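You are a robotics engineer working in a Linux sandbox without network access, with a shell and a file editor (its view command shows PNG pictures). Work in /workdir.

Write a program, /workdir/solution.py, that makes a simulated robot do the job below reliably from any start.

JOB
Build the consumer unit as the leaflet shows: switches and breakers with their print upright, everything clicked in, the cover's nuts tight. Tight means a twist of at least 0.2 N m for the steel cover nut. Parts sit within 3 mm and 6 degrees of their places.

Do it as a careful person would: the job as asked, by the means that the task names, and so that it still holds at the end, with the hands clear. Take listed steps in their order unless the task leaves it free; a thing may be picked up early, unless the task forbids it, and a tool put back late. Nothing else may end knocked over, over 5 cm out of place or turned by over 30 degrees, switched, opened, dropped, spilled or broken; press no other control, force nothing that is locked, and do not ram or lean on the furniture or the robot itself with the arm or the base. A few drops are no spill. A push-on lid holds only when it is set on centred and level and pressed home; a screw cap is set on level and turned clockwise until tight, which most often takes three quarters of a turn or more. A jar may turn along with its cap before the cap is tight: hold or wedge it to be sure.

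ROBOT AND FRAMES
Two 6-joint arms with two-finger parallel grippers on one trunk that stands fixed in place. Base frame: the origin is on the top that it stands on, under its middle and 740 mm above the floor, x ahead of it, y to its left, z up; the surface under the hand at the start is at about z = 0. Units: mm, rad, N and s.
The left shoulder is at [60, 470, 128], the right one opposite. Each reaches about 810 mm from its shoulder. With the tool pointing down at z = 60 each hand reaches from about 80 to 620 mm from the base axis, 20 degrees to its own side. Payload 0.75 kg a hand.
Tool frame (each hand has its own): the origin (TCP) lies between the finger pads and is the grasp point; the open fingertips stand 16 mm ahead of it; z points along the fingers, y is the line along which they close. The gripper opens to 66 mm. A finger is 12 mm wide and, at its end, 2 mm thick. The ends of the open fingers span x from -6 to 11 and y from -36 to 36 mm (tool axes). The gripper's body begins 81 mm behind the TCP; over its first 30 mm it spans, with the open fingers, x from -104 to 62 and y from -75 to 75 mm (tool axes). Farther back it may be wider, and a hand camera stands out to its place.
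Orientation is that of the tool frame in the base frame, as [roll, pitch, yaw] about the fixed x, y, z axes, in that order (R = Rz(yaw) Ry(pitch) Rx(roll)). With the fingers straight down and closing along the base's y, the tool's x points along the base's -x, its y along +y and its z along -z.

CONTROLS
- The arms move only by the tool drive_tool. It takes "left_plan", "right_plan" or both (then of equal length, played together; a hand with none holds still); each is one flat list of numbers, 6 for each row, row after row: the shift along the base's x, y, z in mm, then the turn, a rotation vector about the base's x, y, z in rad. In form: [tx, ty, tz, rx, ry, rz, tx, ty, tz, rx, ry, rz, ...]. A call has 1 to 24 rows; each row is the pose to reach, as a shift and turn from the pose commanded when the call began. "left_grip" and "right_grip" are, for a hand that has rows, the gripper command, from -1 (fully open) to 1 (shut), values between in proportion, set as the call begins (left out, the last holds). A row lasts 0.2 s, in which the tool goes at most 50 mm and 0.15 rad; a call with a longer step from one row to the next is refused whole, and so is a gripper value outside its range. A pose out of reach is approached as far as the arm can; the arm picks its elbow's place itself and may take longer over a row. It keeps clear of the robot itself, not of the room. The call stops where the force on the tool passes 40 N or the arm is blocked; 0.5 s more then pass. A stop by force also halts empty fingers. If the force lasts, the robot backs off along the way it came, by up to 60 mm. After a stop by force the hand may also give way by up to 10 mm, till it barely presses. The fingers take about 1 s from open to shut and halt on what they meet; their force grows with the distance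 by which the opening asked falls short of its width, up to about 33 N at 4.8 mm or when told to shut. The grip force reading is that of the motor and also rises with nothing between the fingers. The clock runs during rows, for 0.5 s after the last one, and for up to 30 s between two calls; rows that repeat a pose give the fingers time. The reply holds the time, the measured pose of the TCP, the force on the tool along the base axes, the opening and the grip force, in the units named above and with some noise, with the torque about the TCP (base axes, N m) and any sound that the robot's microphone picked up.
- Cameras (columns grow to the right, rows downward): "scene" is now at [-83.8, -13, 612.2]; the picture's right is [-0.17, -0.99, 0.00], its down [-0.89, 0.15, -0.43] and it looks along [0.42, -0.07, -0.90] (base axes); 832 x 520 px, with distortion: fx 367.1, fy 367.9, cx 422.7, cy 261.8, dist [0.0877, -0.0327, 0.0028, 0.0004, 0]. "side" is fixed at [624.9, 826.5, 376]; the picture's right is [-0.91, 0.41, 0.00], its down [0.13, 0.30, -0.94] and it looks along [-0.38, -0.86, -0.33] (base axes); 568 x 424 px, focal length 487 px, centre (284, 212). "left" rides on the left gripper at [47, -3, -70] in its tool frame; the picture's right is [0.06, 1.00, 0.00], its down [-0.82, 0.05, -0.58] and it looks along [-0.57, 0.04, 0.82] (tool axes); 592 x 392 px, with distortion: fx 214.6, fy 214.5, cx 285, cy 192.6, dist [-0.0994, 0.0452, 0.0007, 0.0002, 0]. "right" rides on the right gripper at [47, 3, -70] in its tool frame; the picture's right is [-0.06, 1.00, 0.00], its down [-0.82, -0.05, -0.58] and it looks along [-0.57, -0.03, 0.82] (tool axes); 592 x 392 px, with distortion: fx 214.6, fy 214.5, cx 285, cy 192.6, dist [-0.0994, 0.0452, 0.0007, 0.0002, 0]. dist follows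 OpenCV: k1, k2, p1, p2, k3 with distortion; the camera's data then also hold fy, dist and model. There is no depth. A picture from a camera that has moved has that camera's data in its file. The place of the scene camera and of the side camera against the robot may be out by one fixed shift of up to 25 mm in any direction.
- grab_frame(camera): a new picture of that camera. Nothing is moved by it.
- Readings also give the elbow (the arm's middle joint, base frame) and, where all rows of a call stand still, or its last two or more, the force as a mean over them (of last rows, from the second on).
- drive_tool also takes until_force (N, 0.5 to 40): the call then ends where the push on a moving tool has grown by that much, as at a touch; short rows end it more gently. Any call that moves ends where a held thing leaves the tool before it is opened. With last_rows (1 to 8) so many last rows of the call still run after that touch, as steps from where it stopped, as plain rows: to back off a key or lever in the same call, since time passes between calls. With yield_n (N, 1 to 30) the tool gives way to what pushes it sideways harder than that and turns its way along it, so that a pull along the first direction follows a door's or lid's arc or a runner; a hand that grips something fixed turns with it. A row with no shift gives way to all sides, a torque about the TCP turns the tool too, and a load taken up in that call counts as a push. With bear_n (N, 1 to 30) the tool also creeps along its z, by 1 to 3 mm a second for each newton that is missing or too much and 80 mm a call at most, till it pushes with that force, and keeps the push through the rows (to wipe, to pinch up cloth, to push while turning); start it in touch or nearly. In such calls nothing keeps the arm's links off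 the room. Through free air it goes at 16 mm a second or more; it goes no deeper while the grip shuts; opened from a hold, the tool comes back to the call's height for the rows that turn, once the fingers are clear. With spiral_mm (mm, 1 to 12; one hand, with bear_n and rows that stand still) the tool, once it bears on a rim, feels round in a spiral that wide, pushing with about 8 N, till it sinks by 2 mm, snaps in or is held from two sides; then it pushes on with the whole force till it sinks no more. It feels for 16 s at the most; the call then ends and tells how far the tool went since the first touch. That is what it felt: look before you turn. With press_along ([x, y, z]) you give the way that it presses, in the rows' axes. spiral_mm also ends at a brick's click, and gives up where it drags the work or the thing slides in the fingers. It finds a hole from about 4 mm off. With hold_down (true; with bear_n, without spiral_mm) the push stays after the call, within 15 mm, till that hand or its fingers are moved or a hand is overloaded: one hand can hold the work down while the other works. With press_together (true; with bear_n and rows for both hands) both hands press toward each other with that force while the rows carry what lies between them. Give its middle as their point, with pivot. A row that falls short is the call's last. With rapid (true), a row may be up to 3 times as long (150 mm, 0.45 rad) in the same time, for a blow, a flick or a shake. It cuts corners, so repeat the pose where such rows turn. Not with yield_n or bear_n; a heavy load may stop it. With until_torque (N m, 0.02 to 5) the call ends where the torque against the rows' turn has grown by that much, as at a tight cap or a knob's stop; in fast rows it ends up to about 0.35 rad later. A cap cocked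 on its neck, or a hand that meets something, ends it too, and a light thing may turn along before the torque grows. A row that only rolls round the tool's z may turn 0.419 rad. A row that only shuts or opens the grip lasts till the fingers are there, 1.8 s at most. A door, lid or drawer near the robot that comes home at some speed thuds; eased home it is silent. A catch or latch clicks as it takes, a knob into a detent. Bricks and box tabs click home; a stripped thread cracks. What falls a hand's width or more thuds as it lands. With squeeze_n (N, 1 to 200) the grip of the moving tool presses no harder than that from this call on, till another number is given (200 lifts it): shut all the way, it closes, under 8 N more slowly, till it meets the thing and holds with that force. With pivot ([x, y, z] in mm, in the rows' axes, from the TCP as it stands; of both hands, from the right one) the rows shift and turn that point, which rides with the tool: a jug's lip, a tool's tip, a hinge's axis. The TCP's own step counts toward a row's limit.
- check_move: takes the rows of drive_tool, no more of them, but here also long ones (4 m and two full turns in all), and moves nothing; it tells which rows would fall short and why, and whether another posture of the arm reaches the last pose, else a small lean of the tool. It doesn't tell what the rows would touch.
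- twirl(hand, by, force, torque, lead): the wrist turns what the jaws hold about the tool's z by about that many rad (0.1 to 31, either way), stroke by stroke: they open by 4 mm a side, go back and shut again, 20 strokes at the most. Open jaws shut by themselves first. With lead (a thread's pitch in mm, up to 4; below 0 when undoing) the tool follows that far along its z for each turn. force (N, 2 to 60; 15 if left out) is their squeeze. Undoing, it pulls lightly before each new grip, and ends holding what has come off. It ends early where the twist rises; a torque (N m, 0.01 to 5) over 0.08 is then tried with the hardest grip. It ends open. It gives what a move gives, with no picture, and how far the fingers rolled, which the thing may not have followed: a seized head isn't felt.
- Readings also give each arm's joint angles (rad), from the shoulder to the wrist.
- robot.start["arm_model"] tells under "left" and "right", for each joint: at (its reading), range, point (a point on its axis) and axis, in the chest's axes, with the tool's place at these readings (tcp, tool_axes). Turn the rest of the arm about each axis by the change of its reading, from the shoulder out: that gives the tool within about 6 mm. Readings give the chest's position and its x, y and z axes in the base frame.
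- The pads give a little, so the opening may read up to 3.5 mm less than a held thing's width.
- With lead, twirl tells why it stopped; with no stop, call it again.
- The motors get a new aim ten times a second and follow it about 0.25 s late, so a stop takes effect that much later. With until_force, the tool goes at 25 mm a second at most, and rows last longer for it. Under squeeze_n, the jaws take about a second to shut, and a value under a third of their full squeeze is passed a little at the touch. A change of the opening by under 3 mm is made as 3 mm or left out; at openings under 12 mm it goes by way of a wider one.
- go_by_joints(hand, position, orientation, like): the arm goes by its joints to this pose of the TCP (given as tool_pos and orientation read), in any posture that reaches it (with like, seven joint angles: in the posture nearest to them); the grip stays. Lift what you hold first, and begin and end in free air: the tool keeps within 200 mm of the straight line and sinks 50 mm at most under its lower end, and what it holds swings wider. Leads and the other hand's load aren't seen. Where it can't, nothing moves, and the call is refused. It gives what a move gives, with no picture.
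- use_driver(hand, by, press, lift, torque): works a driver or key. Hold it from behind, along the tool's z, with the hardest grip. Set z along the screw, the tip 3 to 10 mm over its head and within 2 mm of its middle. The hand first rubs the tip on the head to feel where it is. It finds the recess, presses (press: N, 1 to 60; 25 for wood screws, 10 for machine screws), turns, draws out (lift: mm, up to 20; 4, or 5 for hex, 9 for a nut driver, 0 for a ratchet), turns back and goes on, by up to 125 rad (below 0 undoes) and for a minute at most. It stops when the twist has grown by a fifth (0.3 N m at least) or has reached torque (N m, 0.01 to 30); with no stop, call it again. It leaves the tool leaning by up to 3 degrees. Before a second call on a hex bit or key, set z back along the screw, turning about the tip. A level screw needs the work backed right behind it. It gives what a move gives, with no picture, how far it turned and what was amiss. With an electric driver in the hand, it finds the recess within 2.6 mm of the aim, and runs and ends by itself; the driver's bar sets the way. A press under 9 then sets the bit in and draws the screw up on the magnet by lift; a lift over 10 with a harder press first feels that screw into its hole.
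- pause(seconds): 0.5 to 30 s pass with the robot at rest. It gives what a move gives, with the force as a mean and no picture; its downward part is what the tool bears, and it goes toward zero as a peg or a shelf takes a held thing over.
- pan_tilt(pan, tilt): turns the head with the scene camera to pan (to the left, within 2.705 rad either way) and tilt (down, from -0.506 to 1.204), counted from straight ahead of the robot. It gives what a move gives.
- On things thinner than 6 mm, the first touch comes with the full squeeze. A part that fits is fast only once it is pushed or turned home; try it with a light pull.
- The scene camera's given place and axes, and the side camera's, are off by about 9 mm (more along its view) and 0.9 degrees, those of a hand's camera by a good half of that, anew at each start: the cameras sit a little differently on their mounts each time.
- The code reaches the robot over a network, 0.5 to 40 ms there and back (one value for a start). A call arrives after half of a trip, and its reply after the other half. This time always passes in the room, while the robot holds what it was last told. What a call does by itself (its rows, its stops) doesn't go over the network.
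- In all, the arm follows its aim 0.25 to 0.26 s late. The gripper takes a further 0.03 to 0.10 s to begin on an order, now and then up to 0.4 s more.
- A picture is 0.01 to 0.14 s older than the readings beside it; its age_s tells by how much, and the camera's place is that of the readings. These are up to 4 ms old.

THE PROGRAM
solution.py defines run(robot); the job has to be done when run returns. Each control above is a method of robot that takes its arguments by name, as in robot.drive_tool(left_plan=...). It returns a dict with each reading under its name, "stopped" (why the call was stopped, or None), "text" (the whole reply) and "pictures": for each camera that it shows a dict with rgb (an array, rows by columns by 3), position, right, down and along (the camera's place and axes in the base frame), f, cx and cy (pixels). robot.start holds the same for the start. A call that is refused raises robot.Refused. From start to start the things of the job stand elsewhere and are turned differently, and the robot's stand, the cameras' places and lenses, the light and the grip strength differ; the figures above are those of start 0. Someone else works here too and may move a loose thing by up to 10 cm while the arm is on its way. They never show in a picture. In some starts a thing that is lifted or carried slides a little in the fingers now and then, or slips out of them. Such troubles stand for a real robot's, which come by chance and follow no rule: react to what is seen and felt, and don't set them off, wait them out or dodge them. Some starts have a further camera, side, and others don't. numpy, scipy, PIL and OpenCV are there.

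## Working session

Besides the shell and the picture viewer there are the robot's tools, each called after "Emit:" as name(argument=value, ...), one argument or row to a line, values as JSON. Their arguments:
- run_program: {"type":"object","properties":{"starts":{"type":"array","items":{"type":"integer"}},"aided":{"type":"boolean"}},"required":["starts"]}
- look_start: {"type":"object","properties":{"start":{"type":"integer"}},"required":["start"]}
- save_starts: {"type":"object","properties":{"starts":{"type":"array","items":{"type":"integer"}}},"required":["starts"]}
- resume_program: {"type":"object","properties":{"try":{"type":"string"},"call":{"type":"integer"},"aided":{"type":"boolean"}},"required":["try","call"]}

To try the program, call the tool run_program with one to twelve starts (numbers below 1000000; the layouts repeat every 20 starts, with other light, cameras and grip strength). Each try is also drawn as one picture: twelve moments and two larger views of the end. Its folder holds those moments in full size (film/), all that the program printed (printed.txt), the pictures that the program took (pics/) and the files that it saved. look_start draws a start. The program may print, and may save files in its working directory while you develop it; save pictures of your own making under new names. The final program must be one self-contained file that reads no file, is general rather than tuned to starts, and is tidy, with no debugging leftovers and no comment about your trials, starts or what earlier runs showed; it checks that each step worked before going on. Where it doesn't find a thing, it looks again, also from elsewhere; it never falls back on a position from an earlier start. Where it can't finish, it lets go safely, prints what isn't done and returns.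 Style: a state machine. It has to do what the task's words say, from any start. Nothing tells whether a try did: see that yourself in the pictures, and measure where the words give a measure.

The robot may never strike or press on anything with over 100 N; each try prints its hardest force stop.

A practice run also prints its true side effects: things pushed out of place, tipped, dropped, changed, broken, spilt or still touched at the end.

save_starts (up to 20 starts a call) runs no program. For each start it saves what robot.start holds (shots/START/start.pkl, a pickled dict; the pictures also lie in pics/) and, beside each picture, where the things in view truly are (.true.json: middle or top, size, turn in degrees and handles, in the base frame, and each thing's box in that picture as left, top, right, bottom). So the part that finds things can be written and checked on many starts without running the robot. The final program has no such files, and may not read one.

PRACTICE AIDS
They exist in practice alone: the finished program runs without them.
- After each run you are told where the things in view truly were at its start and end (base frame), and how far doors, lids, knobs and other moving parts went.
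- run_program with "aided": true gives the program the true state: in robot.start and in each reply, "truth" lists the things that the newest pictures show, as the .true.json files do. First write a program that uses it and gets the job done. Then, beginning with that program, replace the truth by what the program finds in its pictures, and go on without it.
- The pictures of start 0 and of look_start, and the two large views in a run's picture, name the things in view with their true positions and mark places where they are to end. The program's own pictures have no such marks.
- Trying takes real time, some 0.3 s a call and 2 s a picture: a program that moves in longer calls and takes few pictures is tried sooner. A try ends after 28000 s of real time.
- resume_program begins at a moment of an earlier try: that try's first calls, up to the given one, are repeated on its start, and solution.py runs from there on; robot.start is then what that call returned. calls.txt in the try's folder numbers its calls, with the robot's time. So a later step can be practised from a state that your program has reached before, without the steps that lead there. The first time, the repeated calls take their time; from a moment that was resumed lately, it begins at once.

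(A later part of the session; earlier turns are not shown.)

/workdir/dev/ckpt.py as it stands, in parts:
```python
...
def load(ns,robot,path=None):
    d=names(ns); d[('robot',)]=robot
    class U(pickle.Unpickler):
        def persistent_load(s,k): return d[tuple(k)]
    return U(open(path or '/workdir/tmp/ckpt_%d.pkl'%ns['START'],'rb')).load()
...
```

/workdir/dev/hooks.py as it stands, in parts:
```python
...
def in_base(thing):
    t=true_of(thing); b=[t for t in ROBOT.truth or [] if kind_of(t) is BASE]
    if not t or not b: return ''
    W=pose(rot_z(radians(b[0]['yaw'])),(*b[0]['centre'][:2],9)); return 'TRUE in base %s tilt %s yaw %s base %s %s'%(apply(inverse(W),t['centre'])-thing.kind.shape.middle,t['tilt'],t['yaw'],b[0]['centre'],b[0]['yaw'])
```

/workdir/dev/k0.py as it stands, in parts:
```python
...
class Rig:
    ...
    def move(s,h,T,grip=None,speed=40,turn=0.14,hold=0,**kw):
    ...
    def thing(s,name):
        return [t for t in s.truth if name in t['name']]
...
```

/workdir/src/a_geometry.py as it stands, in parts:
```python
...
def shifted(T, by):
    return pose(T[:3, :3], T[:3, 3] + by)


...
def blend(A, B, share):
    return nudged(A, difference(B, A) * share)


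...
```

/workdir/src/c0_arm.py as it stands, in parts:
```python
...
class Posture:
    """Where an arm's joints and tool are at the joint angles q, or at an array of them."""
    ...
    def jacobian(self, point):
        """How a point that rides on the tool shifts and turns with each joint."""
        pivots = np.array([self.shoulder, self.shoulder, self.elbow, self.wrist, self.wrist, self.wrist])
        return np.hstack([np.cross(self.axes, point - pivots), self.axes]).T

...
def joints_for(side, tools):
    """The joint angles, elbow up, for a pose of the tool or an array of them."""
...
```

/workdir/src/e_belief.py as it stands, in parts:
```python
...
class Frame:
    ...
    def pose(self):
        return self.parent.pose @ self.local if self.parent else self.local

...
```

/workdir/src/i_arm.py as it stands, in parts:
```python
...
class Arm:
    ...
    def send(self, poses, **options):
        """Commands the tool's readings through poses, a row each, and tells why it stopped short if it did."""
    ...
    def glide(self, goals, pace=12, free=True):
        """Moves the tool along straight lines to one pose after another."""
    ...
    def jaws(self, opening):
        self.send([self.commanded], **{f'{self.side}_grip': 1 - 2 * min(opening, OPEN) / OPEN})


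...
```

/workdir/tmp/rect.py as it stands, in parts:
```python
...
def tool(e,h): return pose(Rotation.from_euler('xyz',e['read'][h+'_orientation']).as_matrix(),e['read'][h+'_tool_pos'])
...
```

```bash
cd /workdir; grep -v "track.*base\|adopt\|fingers" runs/013_start8/out.txt | awk '/-> seat/{p=1} /== choose/{p=0} p' | cut -c1-170; grep -h "\-> seat" tmp/mock{0,3,6,12,17}.txt | cut -c1-120 | head -70
```

```text
   -> seat left grip z [-0.3 -0.0 -1.0] w 12 tilt 15 at [469.9  32.4  37.7] tight 5.1 q [ -43.0   49.0   50.0  -12.0   71.0 -128.0]
== seat  #45 t78 neutral bar
   LOST  #51 neutral  m0.69 c0.67 n256 [0.0 0.0 0.0|0.0 0.0 0.0] err[ 8.9  3.5 -0.8] tilt 0/1
   LOST  #51 neutral  m0.70 c0.68 n259 [0.0 0.0 0.0|0.0 0.0 0.0] err[ 8.9  3.5 -0.8] tilt 0/1
   LOST  #53 neutral  m0.72 c0.68 n265 [0.0 0.0 0.0|0.0 0.0 0.0] err[8.7 2.3 2.0] tilt 0/1
   LOST  #53 neutral  m0.72 c0.68 n267 [0.0 0.0 0.0|0.0 0.0 0.0] err[8.7 2.3 2.0] tilt 0/1
   LOST  #53 base m0.71 c0.59 n341 [0.0 0.0 0.0|0.0 0.0 0.0] err[11.1  1.0 -0.4] tilt 0/0
Setback: the base is not where it was
   -> seat left grip z [ 0.3 -0.0 -1.0] w 44.8 tilt 17 at [413.2  -3.0  94.7] tight 30.0 q [ -49.0   43.0   52.0  -12.0   73.0 -135.0]
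== seat  #71 t122 yellow breaker
   track #73 yellow b m0.87 c0.82 n169 [1.8 0.2 -0.2|0.2 -1.6 0.4] err[ 8.0  2.5 -0.5] tilt 2/1
   track #75 yellow b m0.86 c0.83 n167 [-1.0 -0.0 -0.6|-0.0 0.9 -0.2] err[ 9.1  2.6 -1.8] tilt 1/1
   align [3.8 1.8 1.9|-0.0 1.1 -0.2] -> [0.7 -0.1 0.4|0.7 0.5 0.0] 6 nudges
   track #82 yellow b m0.85 c0.83 n163 [-0.3 0.1 0.1|0.1 0.2 -0.1] err[ 9.2  2.3 -2.3] tilt 1/0
   align [0.2 0.2 0.3|0.7 0.7 -0.1] -> [0.2 0.2 0.3|0.7 0.7 -0.1] 0 nudges
   lower [0.5 0.1 1.5|0.1 -0.2 -0.2] read [ 1.7 -2.2  2.7]
== press  #84 t140 yellow breaker
   !! #85 drive_tool  ['heard: snap']
   bear [ -0.0  -0.0 -18.0] read [-2.2  1.2 15.2] |15| moved [-0.5  1.2 -3.2] 
   bear [-0.0 -0.0 -2.0] read [-3.5  3.2  3.3] |6| moved [-0.1 -0.2 -0.0] 
== release  #86 t142 yellow breaker
== check  #88 t145 yellow breaker
   track #89 yellow b m0.90 c0.82 n177 [-0.9 -0.3 -0.7|0.8 1.2 0.3] err[10.1  1.3 -0.5] tilt 1/0
   seated [-0.9 -0.1 -0.7|0.8 1.2 0.3] TRUE in base [-18.0  -0.6  19.0] tilt 0 yaw -92.0 base [402.0, -28.0, 52.0] -92.0
   -> seat left grip z [ 0.5 -0.0 -0.9] w 44.8 tilt 30 at [412.7 -16.9  96.0] tight 6.1 q [ -47.0   38.0   63.0  -24.0   59.0 -127.0]
== seat  #103 t162 yellow breaker
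   track #105 yellow b m0.89 c0.80 n169 [0.1 0.1 -0.7|0.2 -0.2 0.0] err[ 8.6  2.0 -1.1] tilt 0/1
   track #105 yellow b m0.92 c0.90 n100 [0.2 0.3 -0.5|-0.0 -0.6 -0.1] err[ 9.9  1.4 -0.8] tilt 1/0
   track #107 yellow b m0.84 c0.82 n148 [-0.7 -0.0 -2.6|-0.1 1.0 0.3] err[9.0 0.5 1.8] tilt 1/2
   track #107 yellow b m0.78 c0.81 n147 [-0.0 0.1 -0.5|0.1 -0.2 -0.1] err[ 9.8  1.4 -1.1] tilt 1/0
   align [4.0 0.7 -2.3|-0.3 1.0 0.2] -> [1.8 -3.1 -0.3|0.8 0.8 0.3] 6 nudges
   track #114 yellow b m0.81 c0.82 n143 [-0.4 -0.0 -1.5|-0.0 0.5 0.1] err[8.9 0.1 0.4] tilt 2/2
   track #114 yellow b m0.75 c0.78 n129 [-0.1 -0.2 -0.6|-0.0 0.1 0.2] err[ 9.7  1.4 -1.5] tilt 1/0
   align [1.3 -3.1 -1.7|0.8 1.3 0.3] -> [1.1 -1.7 0.8|1.2 1.3 0.3] 6 nudges
   lower [1.5 -0.0 2.3|0.2 -0.2 -0.2] read [ 3.3 -3.8  5.5]
== press  #122 t185 yellow breaker
   bear [ -0.0  -0.0 -18.0] read [-0.3 -3.5 13.9] |14| moved [-0.1  0.4 -0.2] 
   bear [ -0.0  -0.0 -25.0] read [  6.1 -10.9  20.4] |24| moved [ 0.0 -0.0 -0.2] 
   bear [ -0.0  -0.0 -30.0] read [ 1.3 -6.8 21.8] |23| moved [ 0.1  0.2 -0.0] 
   bear [ -0.0  -0.0 -34.0] read [ 1.6 -5.5 24.7] |25| moved [ 0.0  0.2 -0.1] 
   bear [-0.0 -0.0 -2.0] read [ 5.4 -4.8  5.9] |9| moved [-0.1 -0.6  0.3] 
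== release  #127 t190 yellow breaker
== check  #129 t194 yellow breaker
   track #130 yellow b m0.94 c0.82 n172 [-0.5 -0.3 0.3|0.8 1.2 -0.2] err[ 9.3  0.9 -0.6] tilt 1/0
   seated [-0.6 -0.1 0.3|0.8 1.2 -0.2] TRUE in base [ 0.0 -0.0 20.0] tilt 0 yaw -92.0 base [402.0, -28.0, 52.0] -92.0
   -> seat left grip z [ 0.5 -0.0 -0.9] w 44.8 tilt 29 at [411.8 -35.4  96.3] tight 6.2 q [ -49.0   42.0   56.0  -23.0   62.0 -130.0]
== seat  #145 t212 blue breaker
   track #147 blue bre m0.89 c0.85 n170 [-0.4 0.1 -0.2|0.1 0.2 0.1] err[ 8.6  1.7 -2.3] tilt 1/1
   track #147 yellow b m0.86 c0.88 n108 [-0.0 0.2 0.1|-0.0 -0.3 -0.0] err[ 9.7  1.6 -1.5] tilt 1/0
   track #149 blue bre m0.86 c0.88 n160 [-0.8 0.3 -0.3|0.3 0.9 -0.1] err[ 9.0  1.5 -3.1] tilt 1/2
   track #149 yellow b m0.85 c0.76 n163 [0.2 -0.1 -0.0|-0.1 -0.4 -0.1] err[ 9.6  1.6 -1.5] tilt 1/0
   align [4.1 1.7 0.9|-0.0 1.0 0.1] -> [-0.2 0.2 -0.0|0.8 1.4 0.2] 6 nudges
   track #156 blue bre m0.84 c0.85 n157 [-0.2 0.2 -0.1|0.2 0.2 -0.1] err[ 9.5  1.7 -3.1] tilt 2/1
   track #156 yellow b m0.84 c0.71 n157 [0.1 -0.2 -0.2|-0.2 -0.3 0.0] err[ 9.7  1.6 -1.6] tilt 0/0
   align [-0.5 -0.3 -0.2|0.9 1.7 -0.1] -> [-0.9 -1.6 0.5|0.5 1.9 0.1] 6 nudges
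   lower [-0.0 0.2 0.6|0.1 0.2 -0.0] read [ 7.2 -7.8  1.0]
== press  #164 t236 blue breaker
   bear [ -0.0  -0.0 -18.0] read [ 1.2 -5.5 16.0] |17| moved [-0.0  0.4 -1.7] 
   bear [ -0.0  -0.0 -25.0] read [  8.8 -12.9  22.6] |27| moved [-0.0  0.2 -0.1] 
   bear [ -0.0  -0.0 -30.0] read [ 5.0 -9.3 25.6] |28| moved [ 0.0  0.1 -0.0] 
   bear [ -0.0  -0.0 -34.0] read [ 11.5 -15.9  30.2] |36| moved [ 0.0  0.2 -0.2] 
   bear [-0.0 -0.0 -2.0] read [ 5.5 -5.9  5.2] |10| moved [-0.2 -0.7  0.3] 
== release  #169 t242 blue breaker
== check  #171 t244 blue breaker
   track #172 blue bre m0.93 c0.80 n180 [-0.9 -0.3 -0.0|0.7 1.3 -0.2] err[ 9.1  1.2 -0.9] tilt 1/0
   seated [-0.9 -0.6 -0.0|0.7 1.3 -0.3] TRUE in base [18.0 -0.4 20.0] tilt 0 yaw -92.0 base [402.0, -28.0, 52.0] -92.0
   -> seat left grip z [-0.7 -0.0 -0.7] w 28 tilt 45 at [301.1  68.3  33.8] tight 0.9 q [-74.0  45.0  70.0  38.0  92.0  
   -> seat right grip z [ 0.0  0.0 -1.0] w 28 tilt 1 at [ 317.2 -138.4   41.0] tight 5.1 q [52.0 20.0 99.0  0.0 61.0 20.
   -> seat right grip z [-0.3  0.0 -1.0] w 12 tilt 15 at [421.9 -89.5  37.4] tight 4.9 q [ 42.0  33.0  80.0  14.0  58.0 
   -> seat right grip z [-0.3  0.0 -1.0] w 12 tilt 15 at [418.4  20.1  38.0] tight 5.2 q [ 51.0  51.0  47.0  10.0  71.0 
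   -> seat left grip z [ 0.0 -0.0 -1.0] w 44.8 tilt 0 at [361.7  49.0  93.9] tight 30.0 q [-54.0  35.0  64.0  -0.0  81.0
   -> seat right grip z [-0.3  0.0 -1.0] w 44.8 tilt 15 at [363.0   8.4  95.3] tight 15.7 q [ 54.0  37.0  62.0  10.0  70
   -> seat left grip z [ 0.3 -0.0 -1.0] w 44.8 tilt 15 at [363.6 -10.3  96.9] tight 7.2 q [-55.0  36.0  62.0  -9.0  69.0
   -> seat left grip z [ 0.3 -0.0 -1.0] w 44.8 tilt 15 at [364.1 -28.3  97.7] tight 7.3 q [-56.0  41.0  55.0  -8.0  72.0
   -> seat left grip z [ 0.5 -0.0 -0.9] w 44.8 tilt 30 at [364.5 -42.0  96.5] tight 7.1 q [-54.0  35.0  69.0 -21.0  53.0
   -> seat left grip z [ 0.5 -0.0 -0.9] w 44.8 tilt 30 at [365.1 -59.4  97.0] tight 7.1 q [-55.0  38.0  64.0 -20.0  55.0
   -> seat left grip z [ 0.5 -0.0 -0.9] w 44.8 tilt 30 at [365.7 -77.8  97.4] tight 7.1 q [-56.0  41.0  57.0 -19.0  57.0
   -> seat right grip z [ 0.0 -0.0 -1.0] w 44.8 tilt 0 at [ 367.1 -122.4   94.8] tight 21.8 q [ 49.0  24.0  82.0   0.0  
   -> seat left grip z [-0.0  0.0 -1.0] w 26.2 tilt 0 at [360.4  92.1  96.6] tight 4.5 q [-51.0  28.0  76.0  -0.0  77.0 
   -> seat right grip z [ 0.0 -0.0 -1.0] w 26.2 tilt 0 at [ 368.0 -151.6   96.5] tight 7.0 q [ 46.0  20.0  88.0   0.0  7
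   -> seat left grip z [-0.0  0.0 -1.0] w 28 tilt 1 at [375.1  43.2  39.7] tight 5.7 q [-53.0  41.0  64.0  -0.0  76.0 -3
   -> seat right grip z [-0.0  0.0 -1.0] w 28 tilt 0 at [ 370.8 -171.6   40.0] tight 4.7 q [44.0 22.0 97.0  0.0 61.0 30.
   -> seat right grip z [-0.0 -0.0 -1.0] w 12 tilt 0 at [380.7 -77.3  35.5] tight 5.6 q [ 51.0  36.0  73.0  -0.0  71.0 -
   -> seat right grip z [ 0.0  0.0 -1.0] w 12 tilt 0 at [ 477.7 -118.8   38.6] tight 5.8 q [ 40.0  44.0  58.0  -0.0  78.
   -> seat right grip z [-0.5 -0.0 -0.9] w 12 tilt 30 at [479.8 -21.3  35.0] tight 3.9 q [ 40.0  46.0  61.0  27.0  56.0 
   -> seat left grip z [ 0.7  0.0 -0.7] w 44.8 tilt 44 at [424.2  -7.2  93.3] tight 7.5 q [ -43.0   34.0   77.0  -46.0  
   -> seat left grip z [ 0.5 -0.0 -0.9] w 44.8 tilt 30 at [423.6 -37.2  94.4] tight 7.1 q [ -48.0   43.0   54.0  -23.0  
   -> seat right grip z [-0.3  0.0 -1.0] w 44.8 tilt 15 at [423.0 -66.9  95.6] tight 8.5 q [ 44.0  32.0  70.0  11.0  68.
   -> seat right grip z [-0.3  0.0 -1.0] w 44.8 tilt 15 at [422.6 -85.5  95.8] tight 8.8 q [ 43.0  29.0  74.0  12.0  66.
   -> seat right grip z [-0.3  0.0 -1.0] w 44.8 tilt 15 at [ 422.2 -103.4   96.0] tight 8.8 q [ 41.0  27.0  78.0  12.0  
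   -> seat right grip z [-0.3 -0.0 -1.0] w 44.8 tilt 15 at [ 421.8 -120.9   96.2] tight 8.5 q [ 40.0  25.0  82.0  13.0  
   -> seat right grip z [-0.3 -0.0 -1.0] w 44.8 tilt 15 at [ 421.4 -138.3   98.8] tight 8.2 q [ 38.0  23.0  85.0  13.0  
   -> seat right grip z [-0.0  0.0 -1.0] w 44.8 tilt 0 at [ 421.0 -157.9   95.0] tight 8.2 q [ 41.0  26.0  78.0   0.0  7
   -> seat right grip z [-0.0  0.0 -1.0] w 12 tilt 0 at [371.1 -62.1  95.6] tight 7.5 q [ 53.0  34.0  66.0   0.0  81.0 -
   -> seat left grip z [-0.0  0.0 -1.0] w 26.2 tilt 0 at [425.3  56.7  96.4] tight 5.0 q [-48.0  44.0  47.0  -0.0  89.0 
   -> seat left grip z [-0.0  0.0 -1.0] w 28 tilt 0 at [355.3  45.8  40.7] tight 6.0 q [-55.0  38.0  70.0   0.0  73.0  8
   -> seat right grip z [-0.0 -0.0 -1.0] w 28 tilt 0 at [ 356.0 -166.8   39.8] tight 4.4 q [46.0 21.0 99.0  0.0 60.0 17.
   -> seat right grip z [ 0.0  0.0 -1.0] w 12 tilt 0 at [365.1 -73.4  35.9] tight 5.9 q [ 52.0  35.0  76.0   0.0  69.0 -
   -> seat right grip z [-0.0 -0.0 -1.0] w 12 tilt 0 at [ 462.1 -115.0   37.8] tight 5.4 q [ 41.0  42.0  62.0   0.0  76.
   -> seat right grip z [ 0.3  0.0 -1.0] w 12 tilt 15 at [464.1 -14.1  37.8] tight 5.1 q [ 45.0  52.0  45.0  11.0  72.0 
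   -> seat left grip z [ 0.3  0.0 -1.0] w 44.8 tilt 15 at [409.0  21.1  96.5] tight 30.0 q [-49.0  38.0  59.0 -11.0  72.
   -> seat right grip z [-0.3  0.0 -1.0] w 44.8 tilt 15 at [408.1 -23.6  95.3] tight 16.0 q [ 49.0  37.0  62.0  11.0  70
   -> seat left grip z [ 0.5 -0.0 -0.9] w 44.8 tilt 30 at [407.9 -33.0  94.3] tight 7.1 q [ -49.0   40.0   60.0  -23.0  
   -> seat left grip z [ 0.5 -0.0 -0.9] w 44.8 tilt 30 at [407.5 -51.3  94.0] tight 7.1 q [ -50.0   43.0   54.0  -22.0  
   -> seat right grip z [-0.0 -0.0 -1.0] w 44.8 tilt 0 at [407.0 -81.4  94.7] tight 7.6 q [ 48.0  36.0  63.0   0.0  81.0
   -> seat right grip z [-0.3  0.0 -1.0] w 44.8 tilt 15 at [406.6 -99.5  96.5] tight 8.8 q [ 43.0  25.0  81.0  12.0  64.
   -> seat right grip z [ 0.0  0.0 -1.0] w 44.8 tilt 0 at [ 406.3 -118.6   95.1] tight 8.6 q [ 45.0  30.0  73.0  -0.0  7
   -> seat right grip z [-0.3  0.0 -1.0] w 44.8 tilt 15 at [ 405.9 -135.2   96.1] tight 8.6 q [ 39.0  21.0  88.0  13.0  
   -> seat right grip z [-0.0  0.0 -1.0] w 44.8 tilt 0 at [ 405.6 -154.1   94.4] tight 7.8 q [ 42.0  25.0  81.0   0.0  7
   -> seat right grip z [ 0.0  0.0 -1.0] w 12 tilt 0 at [355.4 -58.1  95.9] tight 7.7 q [ 54.0  33.0  67.0  -0.0  80.0 -
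   -> seat left grip z [ 0.2 -0.1 -1.0] w 28 tilt 15 at [363.7 171.2  39.8] tight 5.8 q [-46.0  14.0 111.0   4.0  40.0 -
   -> seat right grip z [ 0.0  0.0 -1.0] w 28 tilt 0 at [364.2 -45.2  39.6] tight 4.8 q [54.0 39.0 68.0 -0.0 73.0 38.0]
   -> seat left grip z [ 0.0  0.0 -1.0] w 12 tilt 0 at [373.5  48.3  34.2] tight 4.8 q [ -53.0   40.0   66.0    0.0   74
   -> seat left grip z [-0.3  0.0 -1.0] w 12 tilt 15 at [470.9  12.7  37.2] tight 5.0 q [ -44.0   54.0   41.0  -12.0   7
   -> seat left grip z [-0.0  0.0 -1.0] w 12 tilt 0 at [472.2 113.4  37.9] tight 5.4 q [-41.0  44.0  59.0  -0.0  77.0  5
   -> seat left grip z [ 0.0 -0.0 -1.0] w 44.8 tilt 0 at [416.7 144.9  94.3] tight 30.0 q [ -42.0   27.0   77.0   -0.0  
   -> seat left grip z [ 0.0 -0.0 -1.0] w 44.8 tilt 0 at [416.3 108.9  93.5] tight 12.1 q [ -45.0   33.0   68.0   -0.0  
   -> seat left grip z [-0.0 -0.0 -1.0] w 44.8 tilt 0 at [415.8  77.0  94.2] tight 7.6 q [-48.0  38.0  58.0   0.0  84.0 
   -> seat left grip z [-0.0 -0.0 -1.0] w 44.8 tilt 0 at [415.6  59.2  94.8] tight 8.1 q [-49.0  42.0  52.0   0.0  87.0 
   -> seat left grip z [ 0.3 -0.0 -1.0] w 44.8 tilt 15 at [415.4  45.3  96.1] tight 7.1 q [-46.0  35.0  65.0 -11.0  70.0
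   -> seat left grip z [ 0.3 -0.0 -1.0] w 44.8 tilt 15 at [415.2  27.0  96.0] tight 7.2 q [-48.0  38.0  60.0 -11.0  72.0
   -> seat left grip z [ 0.3 -0.0 -1.0] w 44.8 tilt 15 at [415.0   9.5  95.5] tight 7.1 q [-49.0  41.0  54.0 -10.0  74.0
   -> seat left grip z [ 0.5 -0.0 -0.9] w 44.8 tilt 30 at [414.8  -4.4  96.7] tight 7.1 q [-46.0  36.0  67.0 -25.0  57.0
   -> seat right grip z [-0.3  0.0 -1.0] w 44.8 tilt 16 at [414.4 -35.0  93.2] tight 8.5 q [ 47.0  36.0  64.0  11.0  69.
   -> seat right grip z [-0.5  0.0 -0.9] w 12 tilt 30 at [363.6  55.9  97.0] tight 7.2 q [ 55.0  37.0  65.0  20.0  54.0 
   -> seat left grip z [-0.0  0.0 -1.0] w 28 tilt 0 at [376.7 117.2  39.8] tight 6.0 q [-48.0  30.0  84.0  -0.0  67.0 -2
   -> seat left grip z [-0.2 -0.4 -0.9] w 28 tilt 30 at [367.6 -90.7  37.1] tight 2.3 q [-64.0  46.0  60.0  14.0  46.0 1
   -> seat right grip z [-0.0  0.0 -1.0] w 12 tilt 0 at [384.8  -2.6  35.8] tight 5.7 q [ 55.0  51.0  45.0   0.0  84.0 -
   -> seat left grip z [ 0.5 -0.0 -0.9] w 12 tilt 30 at [482.7 -33.6  36.1] tight 4.6 q [ -44.0   58.0   38.0  -24.0   6
   -> seat left grip z [-0.3 -0.0 -1.0] w 12 tilt 15 at [482.4  67.5  39.0] tight 5.1 q [-40.0  46.0  57.0 -12.0  69.0  
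   -> seat left grip z [-0.0 -0.0 -1.0] w 44.8 tilt 0 at [426.5  89.1  94.8] tight 30.0 q [-46.0  38.0  59.0   0.0  84.0
   -> seat left grip z [ 0.3 -0.0 -1.0] w 44.8 tilt 15 at [426.6  62.1  95.4] tight 9.7 q [ -44.0   34.0   67.0  -12.0  
   -> seat left grip z [ 0.3 -0.0 -1.0] w 44.8 tilt 15 at [426.7  34.8  94.7] tight 7.1 q [ -46.0   38.0   59.0  -11.0  
   -> seat left grip z [ 0.3 -0.0 -1.0] w 44.8 tilt 15 at [426.7  17.1  94.4] tight 7.1 q [ -47.0   42.0   53.0  -11.0  
   -> seat left grip z [ 0.5 -0.0 -0.9] w 44.8 tilt 31 at [426.8   2.2  95.4] tight 7.1 q [ -45.0   36.0   67.0  -26.0  
   -> seat left grip z [ 0.5 -0.0 -0.9] w 44.8 tilt 30 at [426.9 -15.3  94.6] tight 7.1 q [ -46.0   39.0   61.0  -24.0  
```

```bash
cd /workdir; export OMP_NUM_THREADS=1 OPENBLAS_NUM_THREADS=1
grep -h -B3 "heard: snap" runs/013_start{0,6,17}/out.txt | grep -v track | cut -c1-120;  grep -h -A1 "heard: snap" runs/013_start{0,6,17}/out.txt | grep bear; timeout 550 python3 dev/ckpt.py 013_start8 122 press | tail -3
```

```text
   lower [0.9 -1.3 3.3|0.0 -0.4 -0.1] read [ 2.4 -2.1  7.8]
== press  #34 t55 grommet
   bear [ -0.0  -0.0 -18.0] read [ 0.1 -1.2 12.9] |13| moved [-0.4  1.4 -3.3] 
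   !! #36 drive_tool  ['heard: snap']
--
   lower [1.4 -0.2 0.7|0.1 -0.2 -0.0] read [ 7.0 -9.3  2.1]
== press  #54 t105 main switch
   bear [ -0.0  -0.0 -18.0] read [-3.1  2.3 14.2] |15| moved [ 0.1  0.2 -0.4] 
   !! #56 drive_tool  ['heard: snap']
--
   align [0.7 -1.5 1.6|0.4 0.4 -0.3] -> [0.9 -1.1 -0.5|1.3 1.2 0.2] 6 nudges
   lower [1.0 -0.3 0.8|-0.1 -0.0 -0.1] read [-3.7  4.2  3.2]
== press  #162 t252 yellow breaker
   !! #163 drive_tool  ['heard: snap']
--
   align [0.4 -0.2 0.8|-0.2 -0.2 -0.3] -> [0.4 -0.2 0.8|-0.2 -0.2 -0.3] 0 nudges
   lower [0.4 0.6 1.5|0.1 -0.2 -0.0] read [ 5.8 -5.7  1.5]
== press  #66 t94 earth bar
   !! #67 drive_tool  ['heard: snap']
--
== press  #159 t243 grommet
   bear [ -0.0  -0.0 -18.0] read [-0.1 -0.6 15.9] |16| moved [-0.1  0.1 -0.2] 
   bear [ -0.0  -0.0 -25.0] read [ 2.0 -4.4 25.2] |26| moved [-0.0 -0.0 -0.2] 
   !! #162 drive_tool  ['heard: snap']
   bear [ -0.0  -0.0 -25.0] read [ 1.2 -1.8 18.7] |19| moved [ 0.0 -0.4 -1.2] 
   bear [ -0.0  -0.0 -25.0] read [-4.4  4.0 19.5] |20| moved [-0.6  1.2 -1.3] 
   bear [ -0.0  -0.0 -18.0] read [ 0.1 -3.5 14.5] |15| moved [ 0.1  0.3 -1.7] 
   bear [ -0.0  -0.0 -18.0] read [ 5.2 -6.3 11.4] |14| moved [-0.7  0.4 -1.2] 
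   bear [ -0.0  -0.0 -30.0] read [ 3.1 -2.9 29.3] |30| moved [-0.2 -0.4 -0.8] 
saved press 122
```

```bash
cd /workdir; cat > dev/x_probe.py <<'E'
import ckpt
def experiment(robot):
    job,state=ckpt.load(globals(),robot); scene,rig=job.scene,job.rig; arm,thing,base=job.move.arm,job.thing,job.scene.base
    n0=len(rig.heard); side=arm.side
    def wrench(): return np.r_[robot.last[side+'_force'],np.array(robot.last[side+'_ft_torque'])*1000]
    def show(tag): print(tag,'pos',np.array2string(arm.tool.pose[:3,3],precision=2),'read',wrench(),'w',arm.opening,'t',robot.t,in_base(thing)); return len(rig.heard)>n0
    def push(f,rows=(1,1)):
        P=arm.linkage.posture; have=-wrench()@P.jacobian(P.tool[:3,3]); want=-f*UP@P.jacobian(thing.middle)[:3]
        aims=joints_for(side,arm.commanded)+(want-have)/1000/STIFFNESS
        return arm.send([blend(arm.commanded,Posture(side,aims).tool,s) for s in rows])
    show('start')
    for f in (15,20,25,30,34,34):
        push(f)
        if show('push %d'%f): return
    q=joints_for(side,arm.commanded)
    arm.send([Posture(side,q+s*np.array([0.012,0,0,0.012,0,0.02])).tool for s in (1,-1,1,-1,0,0)])
    if show('dither'): return
    deep=arm.commanded; push(0); show('slack')
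    arm.glide([shifted(arm.tool.pose,4*UP)],4,False); show('up')
    arm.send([blend(arm.commanded,deep,0.8)]*2)
    if show('tap'): return
    push(34)
    if show('push'): return
    push(0); arm.jaws(56); show('open')
    arm.glide([shifted(arm.tool.pose,-10*UP)],4,False); show('down')
    for f in (15,22,28,34):
        push(f)
        if show('push %d'%f): return
E
```

```text
(no output)
```

Emit:
resume_program(
  try="013_start8",
  call=122,
  aided=true,
)

```text
start 8: the program ran to its end; ended at 190 s after 3 calls; force stops 0; side effects: cu heavy0 is still touched; cu heavy1 is still touched; picture: runs/017_start8/film.png
truly, at the start (base frame, mm): consumer unit base middle [402.0, -28.0, 52.0], turned -92.0 degrees; orange busbar middle [203.0, -25.0, 16.0], turned 71.0 degrees; white front cover middle [336.0, -395.0, 43.0], turned 12.0 degrees; cable grommet middle [566.0, 355.0, 20.0], turned 63.0 degrees; cable grommet middle [183.0, 357.0, 14.0], turned 95.0 degrees; blue neutral bar middle [236.0, 143.0, 15.0], turned 68.0 degrees; green earth bar middle [295.0, -30.0, 15.0], turned -92.0 degrees; red main switch middle [471.0, 347.0, 27.0], turned 99.0 degrees; black trip switch middle [487.0, 274.0, 46.0], turned -92.0 degrees; yellow breaker middle [362.0, 263.0, 46.0], turned -92.0 degrees; yellow breaker middle [358.0, 163.0, 46.0], turned -92.0 degrees; blue breaker middle [365.0, 363.0, 46.0], turned -92.0 degrees; blue breaker middle [360.0, 213.0, 46.0], turned -92.0 degrees; green breaker middle [363.0, 313.0, 46.0], turned -92.0 degrees; green breaker middle [485.0, 214.0, 46.0], turned -92.0 degrees; grey blanking module middle [395.0, -213.0, 42.0], turned -92.0 degrees
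truly, at the end (base frame, mm): consumer unit base middle [402.0, -28.0, 52.0], turned -92.0 degrees; orange busbar middle [203.0, -24.0, 16.0], turned 71.0 degrees; white front cover middle [336.0, -395.0, 43.0], turned 12.0 degrees; cable grommet middle [566.0, 355.0, 20.0], turned 63.0 degrees; cable grommet middle [183.0, 357.0, 14.0], turned 95.0 degrees; blue neutral bar middle [459.0, 25.0, 27.0], turned 88.0 degrees; green earth bar middle [295.0, -30.0, 15.0], turned -92.0 degrees; red main switch middle [471.0, 348.0, 27.0], turned 102.0 degrees; black trip switch middle [487.0, 274.0, 46.0], turned -92.0 degrees; yellow breaker middle [402.0, -10.0, 65.0], turned -92.0 degrees; yellow breaker middle [402.0, -29.0, 65.0], turned -93.0 degrees; blue breaker middle [365.0, 363.0, 46.0], turned -92.0 degrees; blue breaker middle [360.0, 213.0, 46.0], turned -92.0 degrees; green breaker middle [363.0, 313.0, 46.0], turned -92.0 degrees; green breaker middle [485.0, 214.0, 46.0], turned -92.0 degrees; grey blanking module middle [395.0, -213.0, 42.0], turned -92.0 degrees
```

```bash
cd /workdir; cat runs/017_start8/out.txt | cut -c1-200
```

```text
start pos [412.12 -17.33 101.76] read [  3.2  -4.0   4.9  70.0  60.0 -10.0] w 44.3 t 185.0 TRUE in base [ 1.0  0.0 20.0] tilt 1 yaw -92.0 base [402.0, -28.0, 52.0] -92.0
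push 15 pos [412.30 -17.72 101.56] read [  -6.8    6.5   14.2 -120.0 -210.0  -50.0] w 44.3 t 188.0 TRUE in base [ 1.0  0.0 20.0] tilt 1 yaw -92.0 base [402.0, -28.0, 52.0] -92.0
push 20 pos [411.90 -17.01 101.33] read [   9.5  -10.1   17.8 -670.0 -720.0  460.0] w 44.3 t 188.9 TRUE in base [ 1.0  0.0 20.0] tilt 1 yaw -93.0 base [402.0, -28.0, 52.0] -92.0
   !! #3 drive_tool  ['heard: snap']
push 25 pos [411.95 -17.53 100.41] read [ -4.0   3.5  29.7  90.0 180.0 160.0] w 44.3 t 189.8 TRUE in base [ 1.0  0.0 19.0] tilt 1 yaw -93.0 base [402.0, -28.0, 52.0] -92.0
END cpu 2
```

```bash
cd /workdir; cat dev/mock.py dev/ed.py dev/mk.py dev/replay.py dev/watch.py; grep -n "Setback\|^END\|total" tmp/mock*.txt | cut -c1-150 | head -40
```

```text
"""kinematic mock: python3 dev/mock.py N.. runs the whole job on tmp/sceneN.pkl with oracle vision"""
import os,sys,pickle,time,traceback,io,contextlib
os.environ['OMP_NUM_THREADS']=os.environ['OPENBLAS_NUM_THREADS']='1'
sys.path.insert(0,'/workdir/dev')
import mk,numpy as np
from scipy.spatial.transform import Rotation
def make(N):
    ns={'START':N}; mk.load_src(ns); G=type('G',(),ns); G=type('G',(),{k:staticmethod(v) if callable(v) and not isinstance(v,type) else v for k,v in ns.items() if not k.startswith('__')})
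    start=pickle.load(open(f'/workdir/shots/{N%20}/start.pkl','rb')); rng=np.random.default_rng(N)
    class Robot:
        class Refused(Exception): pass
        def __init__(s):
            s.start=start; s.n=0; s.t=0; s.truth=None; s.pics=0; s.lag=G.Lag(); s.job=None
            s.cmd={a:G.pose(Rotation.from_euler('xyz',start[a+'_orientation']).as_matrix(),start[a+'_tool_pos']) for a in ('left','right')}
            s.q={a:G.joints_for(a,T) for a,T in s.cmd.items()}; s.w={'left':66.,'right':66.}; s.heard=''
        def go(s,a,T):
            aim=G.joints_for(a,T); loads=G.Posture(a,aim).loads()
            lo,hi=aim-s.lag.at(loads,np.ones(6)),aim-s.lag.at(loads,-np.ones(6)); q=np.clip(s.q[a],lo,hi)
            s.q[a]=q+(q!=s.q[a])*rng.normal(size=6)*0.002
        def reply(s):
            s.n+=1; r={'t':s.t,'stopped':None,'text':s.heard,'pictures':{}}; s.heard=''
            for a in s.q:
                T=G.Posture(a,s.q[a]).tool; r.update({a+'_tool_pos':T[:3,3],a+'_orientation':Rotation.from_matrix(T[:3,:3]).as_euler('xyz'),a+'_force':[0,0,0],a+'_gripper_width':s.w[a],a+'_grasp_force':0})
            return r
        def drive_tool(s,**k):
            for a in s.q:
                if a+'_plan' in k:
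                    rows=np.reshape(k[a+'_plan'],(-1,6)); T0=last=s.cmd[a]; assert len(rows)<=24
                    for row in rows:
                        T=G.nudged(T0,row); d=G.difference(T,last); assert np.linalg.norm(d[:3])<=50 and np.linalg.norm(d[3:])<=.15,d
                        s.go(a,T); last=T
                    s.cmd[a]=last; dt=0.2*len(rows)+.5
                    if a+'_grip' in k:
                        w=(1-k[a+'_grip'])*33; m=s.job.move; dt+=0.5
                        s.w[a]=w if w>1 else (m.taker.grip if m.taker and m.taker.arm.side==a else m.grip).width-1
            s.t+=dt; return s.reply()
        def go_by_joints(s,hand,position,orientation,like):
            s.cmd[hand]=G.pose(Rotation.from_euler('xyz',orientation).as_matrix(),position); s.go(hand,s.cmd[hand]); s.t+=2; return s.reply()
        def twirl(s,**k): s.t+=20; s.w[k['hand']]=34; s.heard='stopped: the twist rose'; return s.reply()
        def pause(s,seconds): s.t+=seconds; return s.reply()
        def pan_tilt(s,**k): s.t+=1; return s.reply()
    R=ns['ROBOT']=Robot(); exec(open('/workdir/dev/hooks.py').read(),ns)
    class FakeView:
        def __init__(s,*a): pass
        def track(s,*a,**k): return True
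        def find_again(s,*a,**k): return True
        def take_stock(s,*a,**k): pass
    def look(self,arm,*a,**k): R.pics+=1; return FakeView()
    G.Rig.look=look
    bear=G.Arm.bear
    def fakebear(self,q,p,f,*a,**k): R.t+=1.1; self.rig.heard.append('heard: snap')
    G.Arm.bear=fakebear
    job=R.job=G.Job(R); kinds={k.name:k for f in G.FAMILIES+((G.BENCH,),) for k in f}; sc=job.scene
    for name,T in pickle.load(open(f'/workdir/tmp/scene{N}.pkl','rb')):
        th=G.Thing(sc.belief,kinds[name],T,G.spread(1,1)); sc.things.append(th)
        if name=='bench': sc.bench=th
    def prepare():
        for a in job.rig.arms: a.jump(a.home)
        return job.choose
    job.prepare=prepare
    return ns,G,job,R
if __name__=='__main__':
    for N in map(int,sys.argv[1:]):
        ns,G,job,R=make(N); buf=io.StringIO(); c=time.process_time()
        def skip():
            print('SKIP',job.steps[0][0].name); job.steps.pop(0); job.spent.clear()
            for a in job.rig.arms:
                if a.held: job.scene.things.remove(a.held); a.held=None; R.w[a.side]=66; a.jump(a.home)
            return job.choose
        job.search=job.recover=skip
        with contextlib.redirect_stdout(buf):
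            try: job.run()
            except Exception: traceback.print_exc(file=sys.stdout)
        txt=buf.getvalue(); open(f'/workdir/tmp/mock{N}.txt','w').write(txt); line=''
        for l in txt.splitlines():
            if l.startswith('== inspect'): line+=' | '+l.split(None,4)[4][:4]+' '
            elif l.startswith('   ->'): w=l.split(); line+={'pick':'p','set_down':'d','hand_over':'h','seat':'S'}.get(w[1],w[1])+w[2][0].upper()+l.split('tilt ')[1].split()[0]+' '
            elif l.startswith(('Setback','SKIP')) or 'Error' in l: line+='<'+l[:70]+'> '
        print(N,'t%.0f calls %d pics %d cpu %.0f'%(R.t,R.n,R.pics,time.process_time()-c),line,flush=True)
def sub(f,a,b,n=1):
    f=f if '/' in f else '/workdir/src/'+f
    s=open(f).read(); assert s.count(a)>=1,(f,a); assert n==0 or s.count(a)==n,(f,a,s.count(a)); open(f,'w').write(s.replace(a,b))
"""loads the src parts as one namespace"""
import glob,sys,pickle,os,re
sys.path.insert(0,'/workdir/dev')
def source(upto='z'):
    return ''.join(open(f).read() for f in sorted(glob.glob('/workdir/src/*.py')) if os.path.basename(f)[0]<=upto)
def load_src(ns,upto='z'):
    for f in sorted(glob.glob('/workdir/src/*.py')):
        if os.path.basename(f)[0]<=upto: exec(compile(open(f).read(),f,'exec'),ns)
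def load(run):
    import cv2,numpy as np
    L=pickle.load(open(f'/workdir/runs/{run}/log.pkl','rb'))
    for e in L: e['pic']['rgb']=cv2.imdecode(np.frombuffer(e['pic']['rgb'],np.uint8),1)[...,::-1].copy()
    return L
def overlay(pic,fits,sc=2,crop=None,pad=25):
    import cv2,numpy as np
    im=cv2.resize(np.clip(pic.rgb,0,255).astype(np.uint8),None,fx=sc,fy=sc,interpolation=cv2.INTER_CUBIC); allp=[]
    for f in fits:
        o=f.outline
        if not len(o): continue
        px=pic.project(o.points@f.pose[:3,:3].T+f.pose[:3,3]); allp.append(px)
        hits=getattr(f,'hits',np.zeros(len(px)))
        if len(hits)!=len(px): hits=np.zeros(len(px))
        for p,hh,w in zip(px,hits,o.weight):
            c=((0,255,0) if w>.5 else (0,220,255)) if hh>.5 else (255,0,255)
            cv2.circle(im,tuple(np.round(((p+.5)*sc-.5)*8).astype(int)),7,c,-1,cv2.LINE_AA,3)
    if crop=='auto' and allp:
        a=np.vstack(allp); lo=np.maximum(a.min(0)-pad,0); hi=a.max(0)+pad; crop=(*lo,*hi)
    if crop is not None and crop!='auto': im=im[int(crop[1]*sc):int(crop[3]*sc),int(crop[0]*sc):int(crop[2]*sc)]
    return im
def replies(run):
    out=[]; f=open(f'/workdir/runs/{run}/replies.pkl','rb')
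    while True:
        try: out.append(pickle.load(f))
        except Exception: return out
"""offline replay of a dev run: ns=replay(run, upto=call) runs the present src on the recorded replies"""
import os,sys,pickle,re,glob,traceback
os.environ['OMP_NUM_THREADS']=os.environ['OPENBLAS_NUM_THREADS']='1'
sys.path.insert(0,'/workdir/dev')
import mk,devrun,cv2,numpy as np
class Done(BaseException): pass
class Tape:
    class Refused(Exception): pass
    def __init__(s,run,upto,loose):
        s.run=run; s.R=mk.replies(run); s.i=0; s.n=0; s.upto=upto; s.start=s.R[0][2]; s.loose=loose
        s.files=sorted((f for f in glob.glob(f'/workdir/runs/{run}/pics/*.png') if '/000_' not in f),key=lambda f:int(os.path.basename(f).split('_')[0]))
    def __getattr__(s,name):
        def call(**a):
            if s.i+1>=len(s.R) or s.n>=s.upto: raise Done()
            n,b,r=s.R[s.i+1]
            if s.loose and name!='grab_frame':
                if n=='grab_frame': return dict(s.last,text='')
            while s.loose and name=='grab_frame' and n!=name:
                s.i+=1; s.n+='refused' not in r
                if 'refused' not in r:
                    s.last=r
                    for arm in s.arms(): arm.read(r)
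                if s.i+1>=len(s.R): raise Done()
                n,b,r=s.R[s.i+1]
            if n!=name or a.get('camera')!=b.get('camera'): print('DIVERGED at',s.n+1,name,a.get('camera'),'vs',n,b.get('camera')); raise Done()
            s.i+=1
            if 'refused' in r: raise s.Refused(r['refused'])
            s.n+=1; s.last=r if 't' in r else getattr(s,'last',None)
            s.lastfile=s.files[0] if s.files else None
            r=dict(r,pictures={c:dict(p,rgb=cv2.imread(s.files.pop(0))[...,::-1].copy()) for c,p in r['pictures'].items()})
            return r
        return call
def replay(run,upto=10**6,old=False,keep=60,quiet=0,script=None,pre=None,loose=True):
    d=f'/workdir/runs/{run}'; ns={'START':int(re.search(r'start(\d+)',run).group(1))}; os.chdir('/workdir/tmp')
    if old: exec(compile(open(d+'/src.py').read(),d+'/src.py','exec'),ns)
    else: mk.load_src(ns)
    tape=Tape(run,upto,loose); ns['ROBOT']=rec=devrun.Rec(tape,None)
    class Count:
        def __get__(s,o,t): return tape.n
        def __set__(s,o,v): pass
    rec.__class__=type('R',(devrun.Rec,),{'n':Count()})
    if pre: pre(ns)
    exec(open('/workdir/dev/hooks.py').read(),ns); ns['KEEP']=keep
    init=ns['Job'].__init__
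    def grab(self,*a): init(self,*a); ns['JOB']=self
    ns['Job'].__init__=grab; tape.arms=lambda: ns['JOB'].rig.arms
    f=script or [f for f in glob.glob(d+'/dev_x*.py')][0]; exec(compile(open(f).read(),f,'exec'),ns)
    import builtins
    ns['print']=lambda *a,**k: builtins.print(*a,**k) if tape.n>=quiet else None
    try: ns['experiment'](rec)
    except Done: pass
    os.chdir('/workdir'); return ns
def draw(ns,sights,size=(520,380),cols=3,pad=20,gamma=None):
    from mont import montage
    ims=[];L=[]
    for s in sights:
        pic=s.picture; f=s.fit
        a=pic.project(ns['apply'](f.pose,f.shape.hull)); lo=np.clip(a.min(0)-pad,0,(pic.width-30,pic.height-30)); hi=np.clip(a.max(0)+pad,lo+30,(pic.width,pic.height))
        sc=min(size[0]/(hi-lo)[0],size[1]/(hi-lo)[1],6)
        import copy; q=copy.copy(pic)
        if gamma: q.rgb=(np.clip(pic.rgb,0,255)/255)**gamma*255
        ims.append(mk.overlay(q,[f],sc,(*lo,*hi))[:size[1],:size[0]]); L.append('%s %s m%.2f'%(getattr(s,'n',''),s.kind.name[:6],f.match))
    montage(ims,cols=cols,labels=L,out='/workdir/tmp/a.png')
"""wall-clock watchdog for dev runs"""
import os,sys,threading,time,faulthandler
def watchdog(seconds):
    def bark():
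        t=time.time()
        ev=threading.Event(); ev.wait(seconds)
        with open('watchdog.txt','w') as f:
            f.write('watchdog\n'); f.flush(); faulthandler.dump_traceback(f)
        os._exit(3)
    threading.Thread(target=bark,daemon=True).start()
tmp/mock10.txt:4:Setback: no way was found to move the grommet
tmp/mock10.txt:60:Setback: no way was found to move the neutral bar
tmp/mock10.txt:254:Setback: no way was found to move the cover
tmp/mock10.txt:259:Setback: no way was found to move the nut
tmp/mock10.txt:264:Setback: no way was found to move the nut
tmp/mock15.txt:10:Setback: no way was found to move the grommet
tmp/mock15.txt:281:Setback: no way was found to move the blanking module
tmp/mock19.txt:340:Setback: no way was found to move the cover
tmp/mock19.txt:370:Setback: no way was found to move the nut
tmp/mock2.txt:56:Setback: no way was found to move the earth bar
tmp/mock8.txt:10:Setback: no way was found to move the grommet
tmp/mock8.txt:17:Setback: the left arm finds no clear way
```

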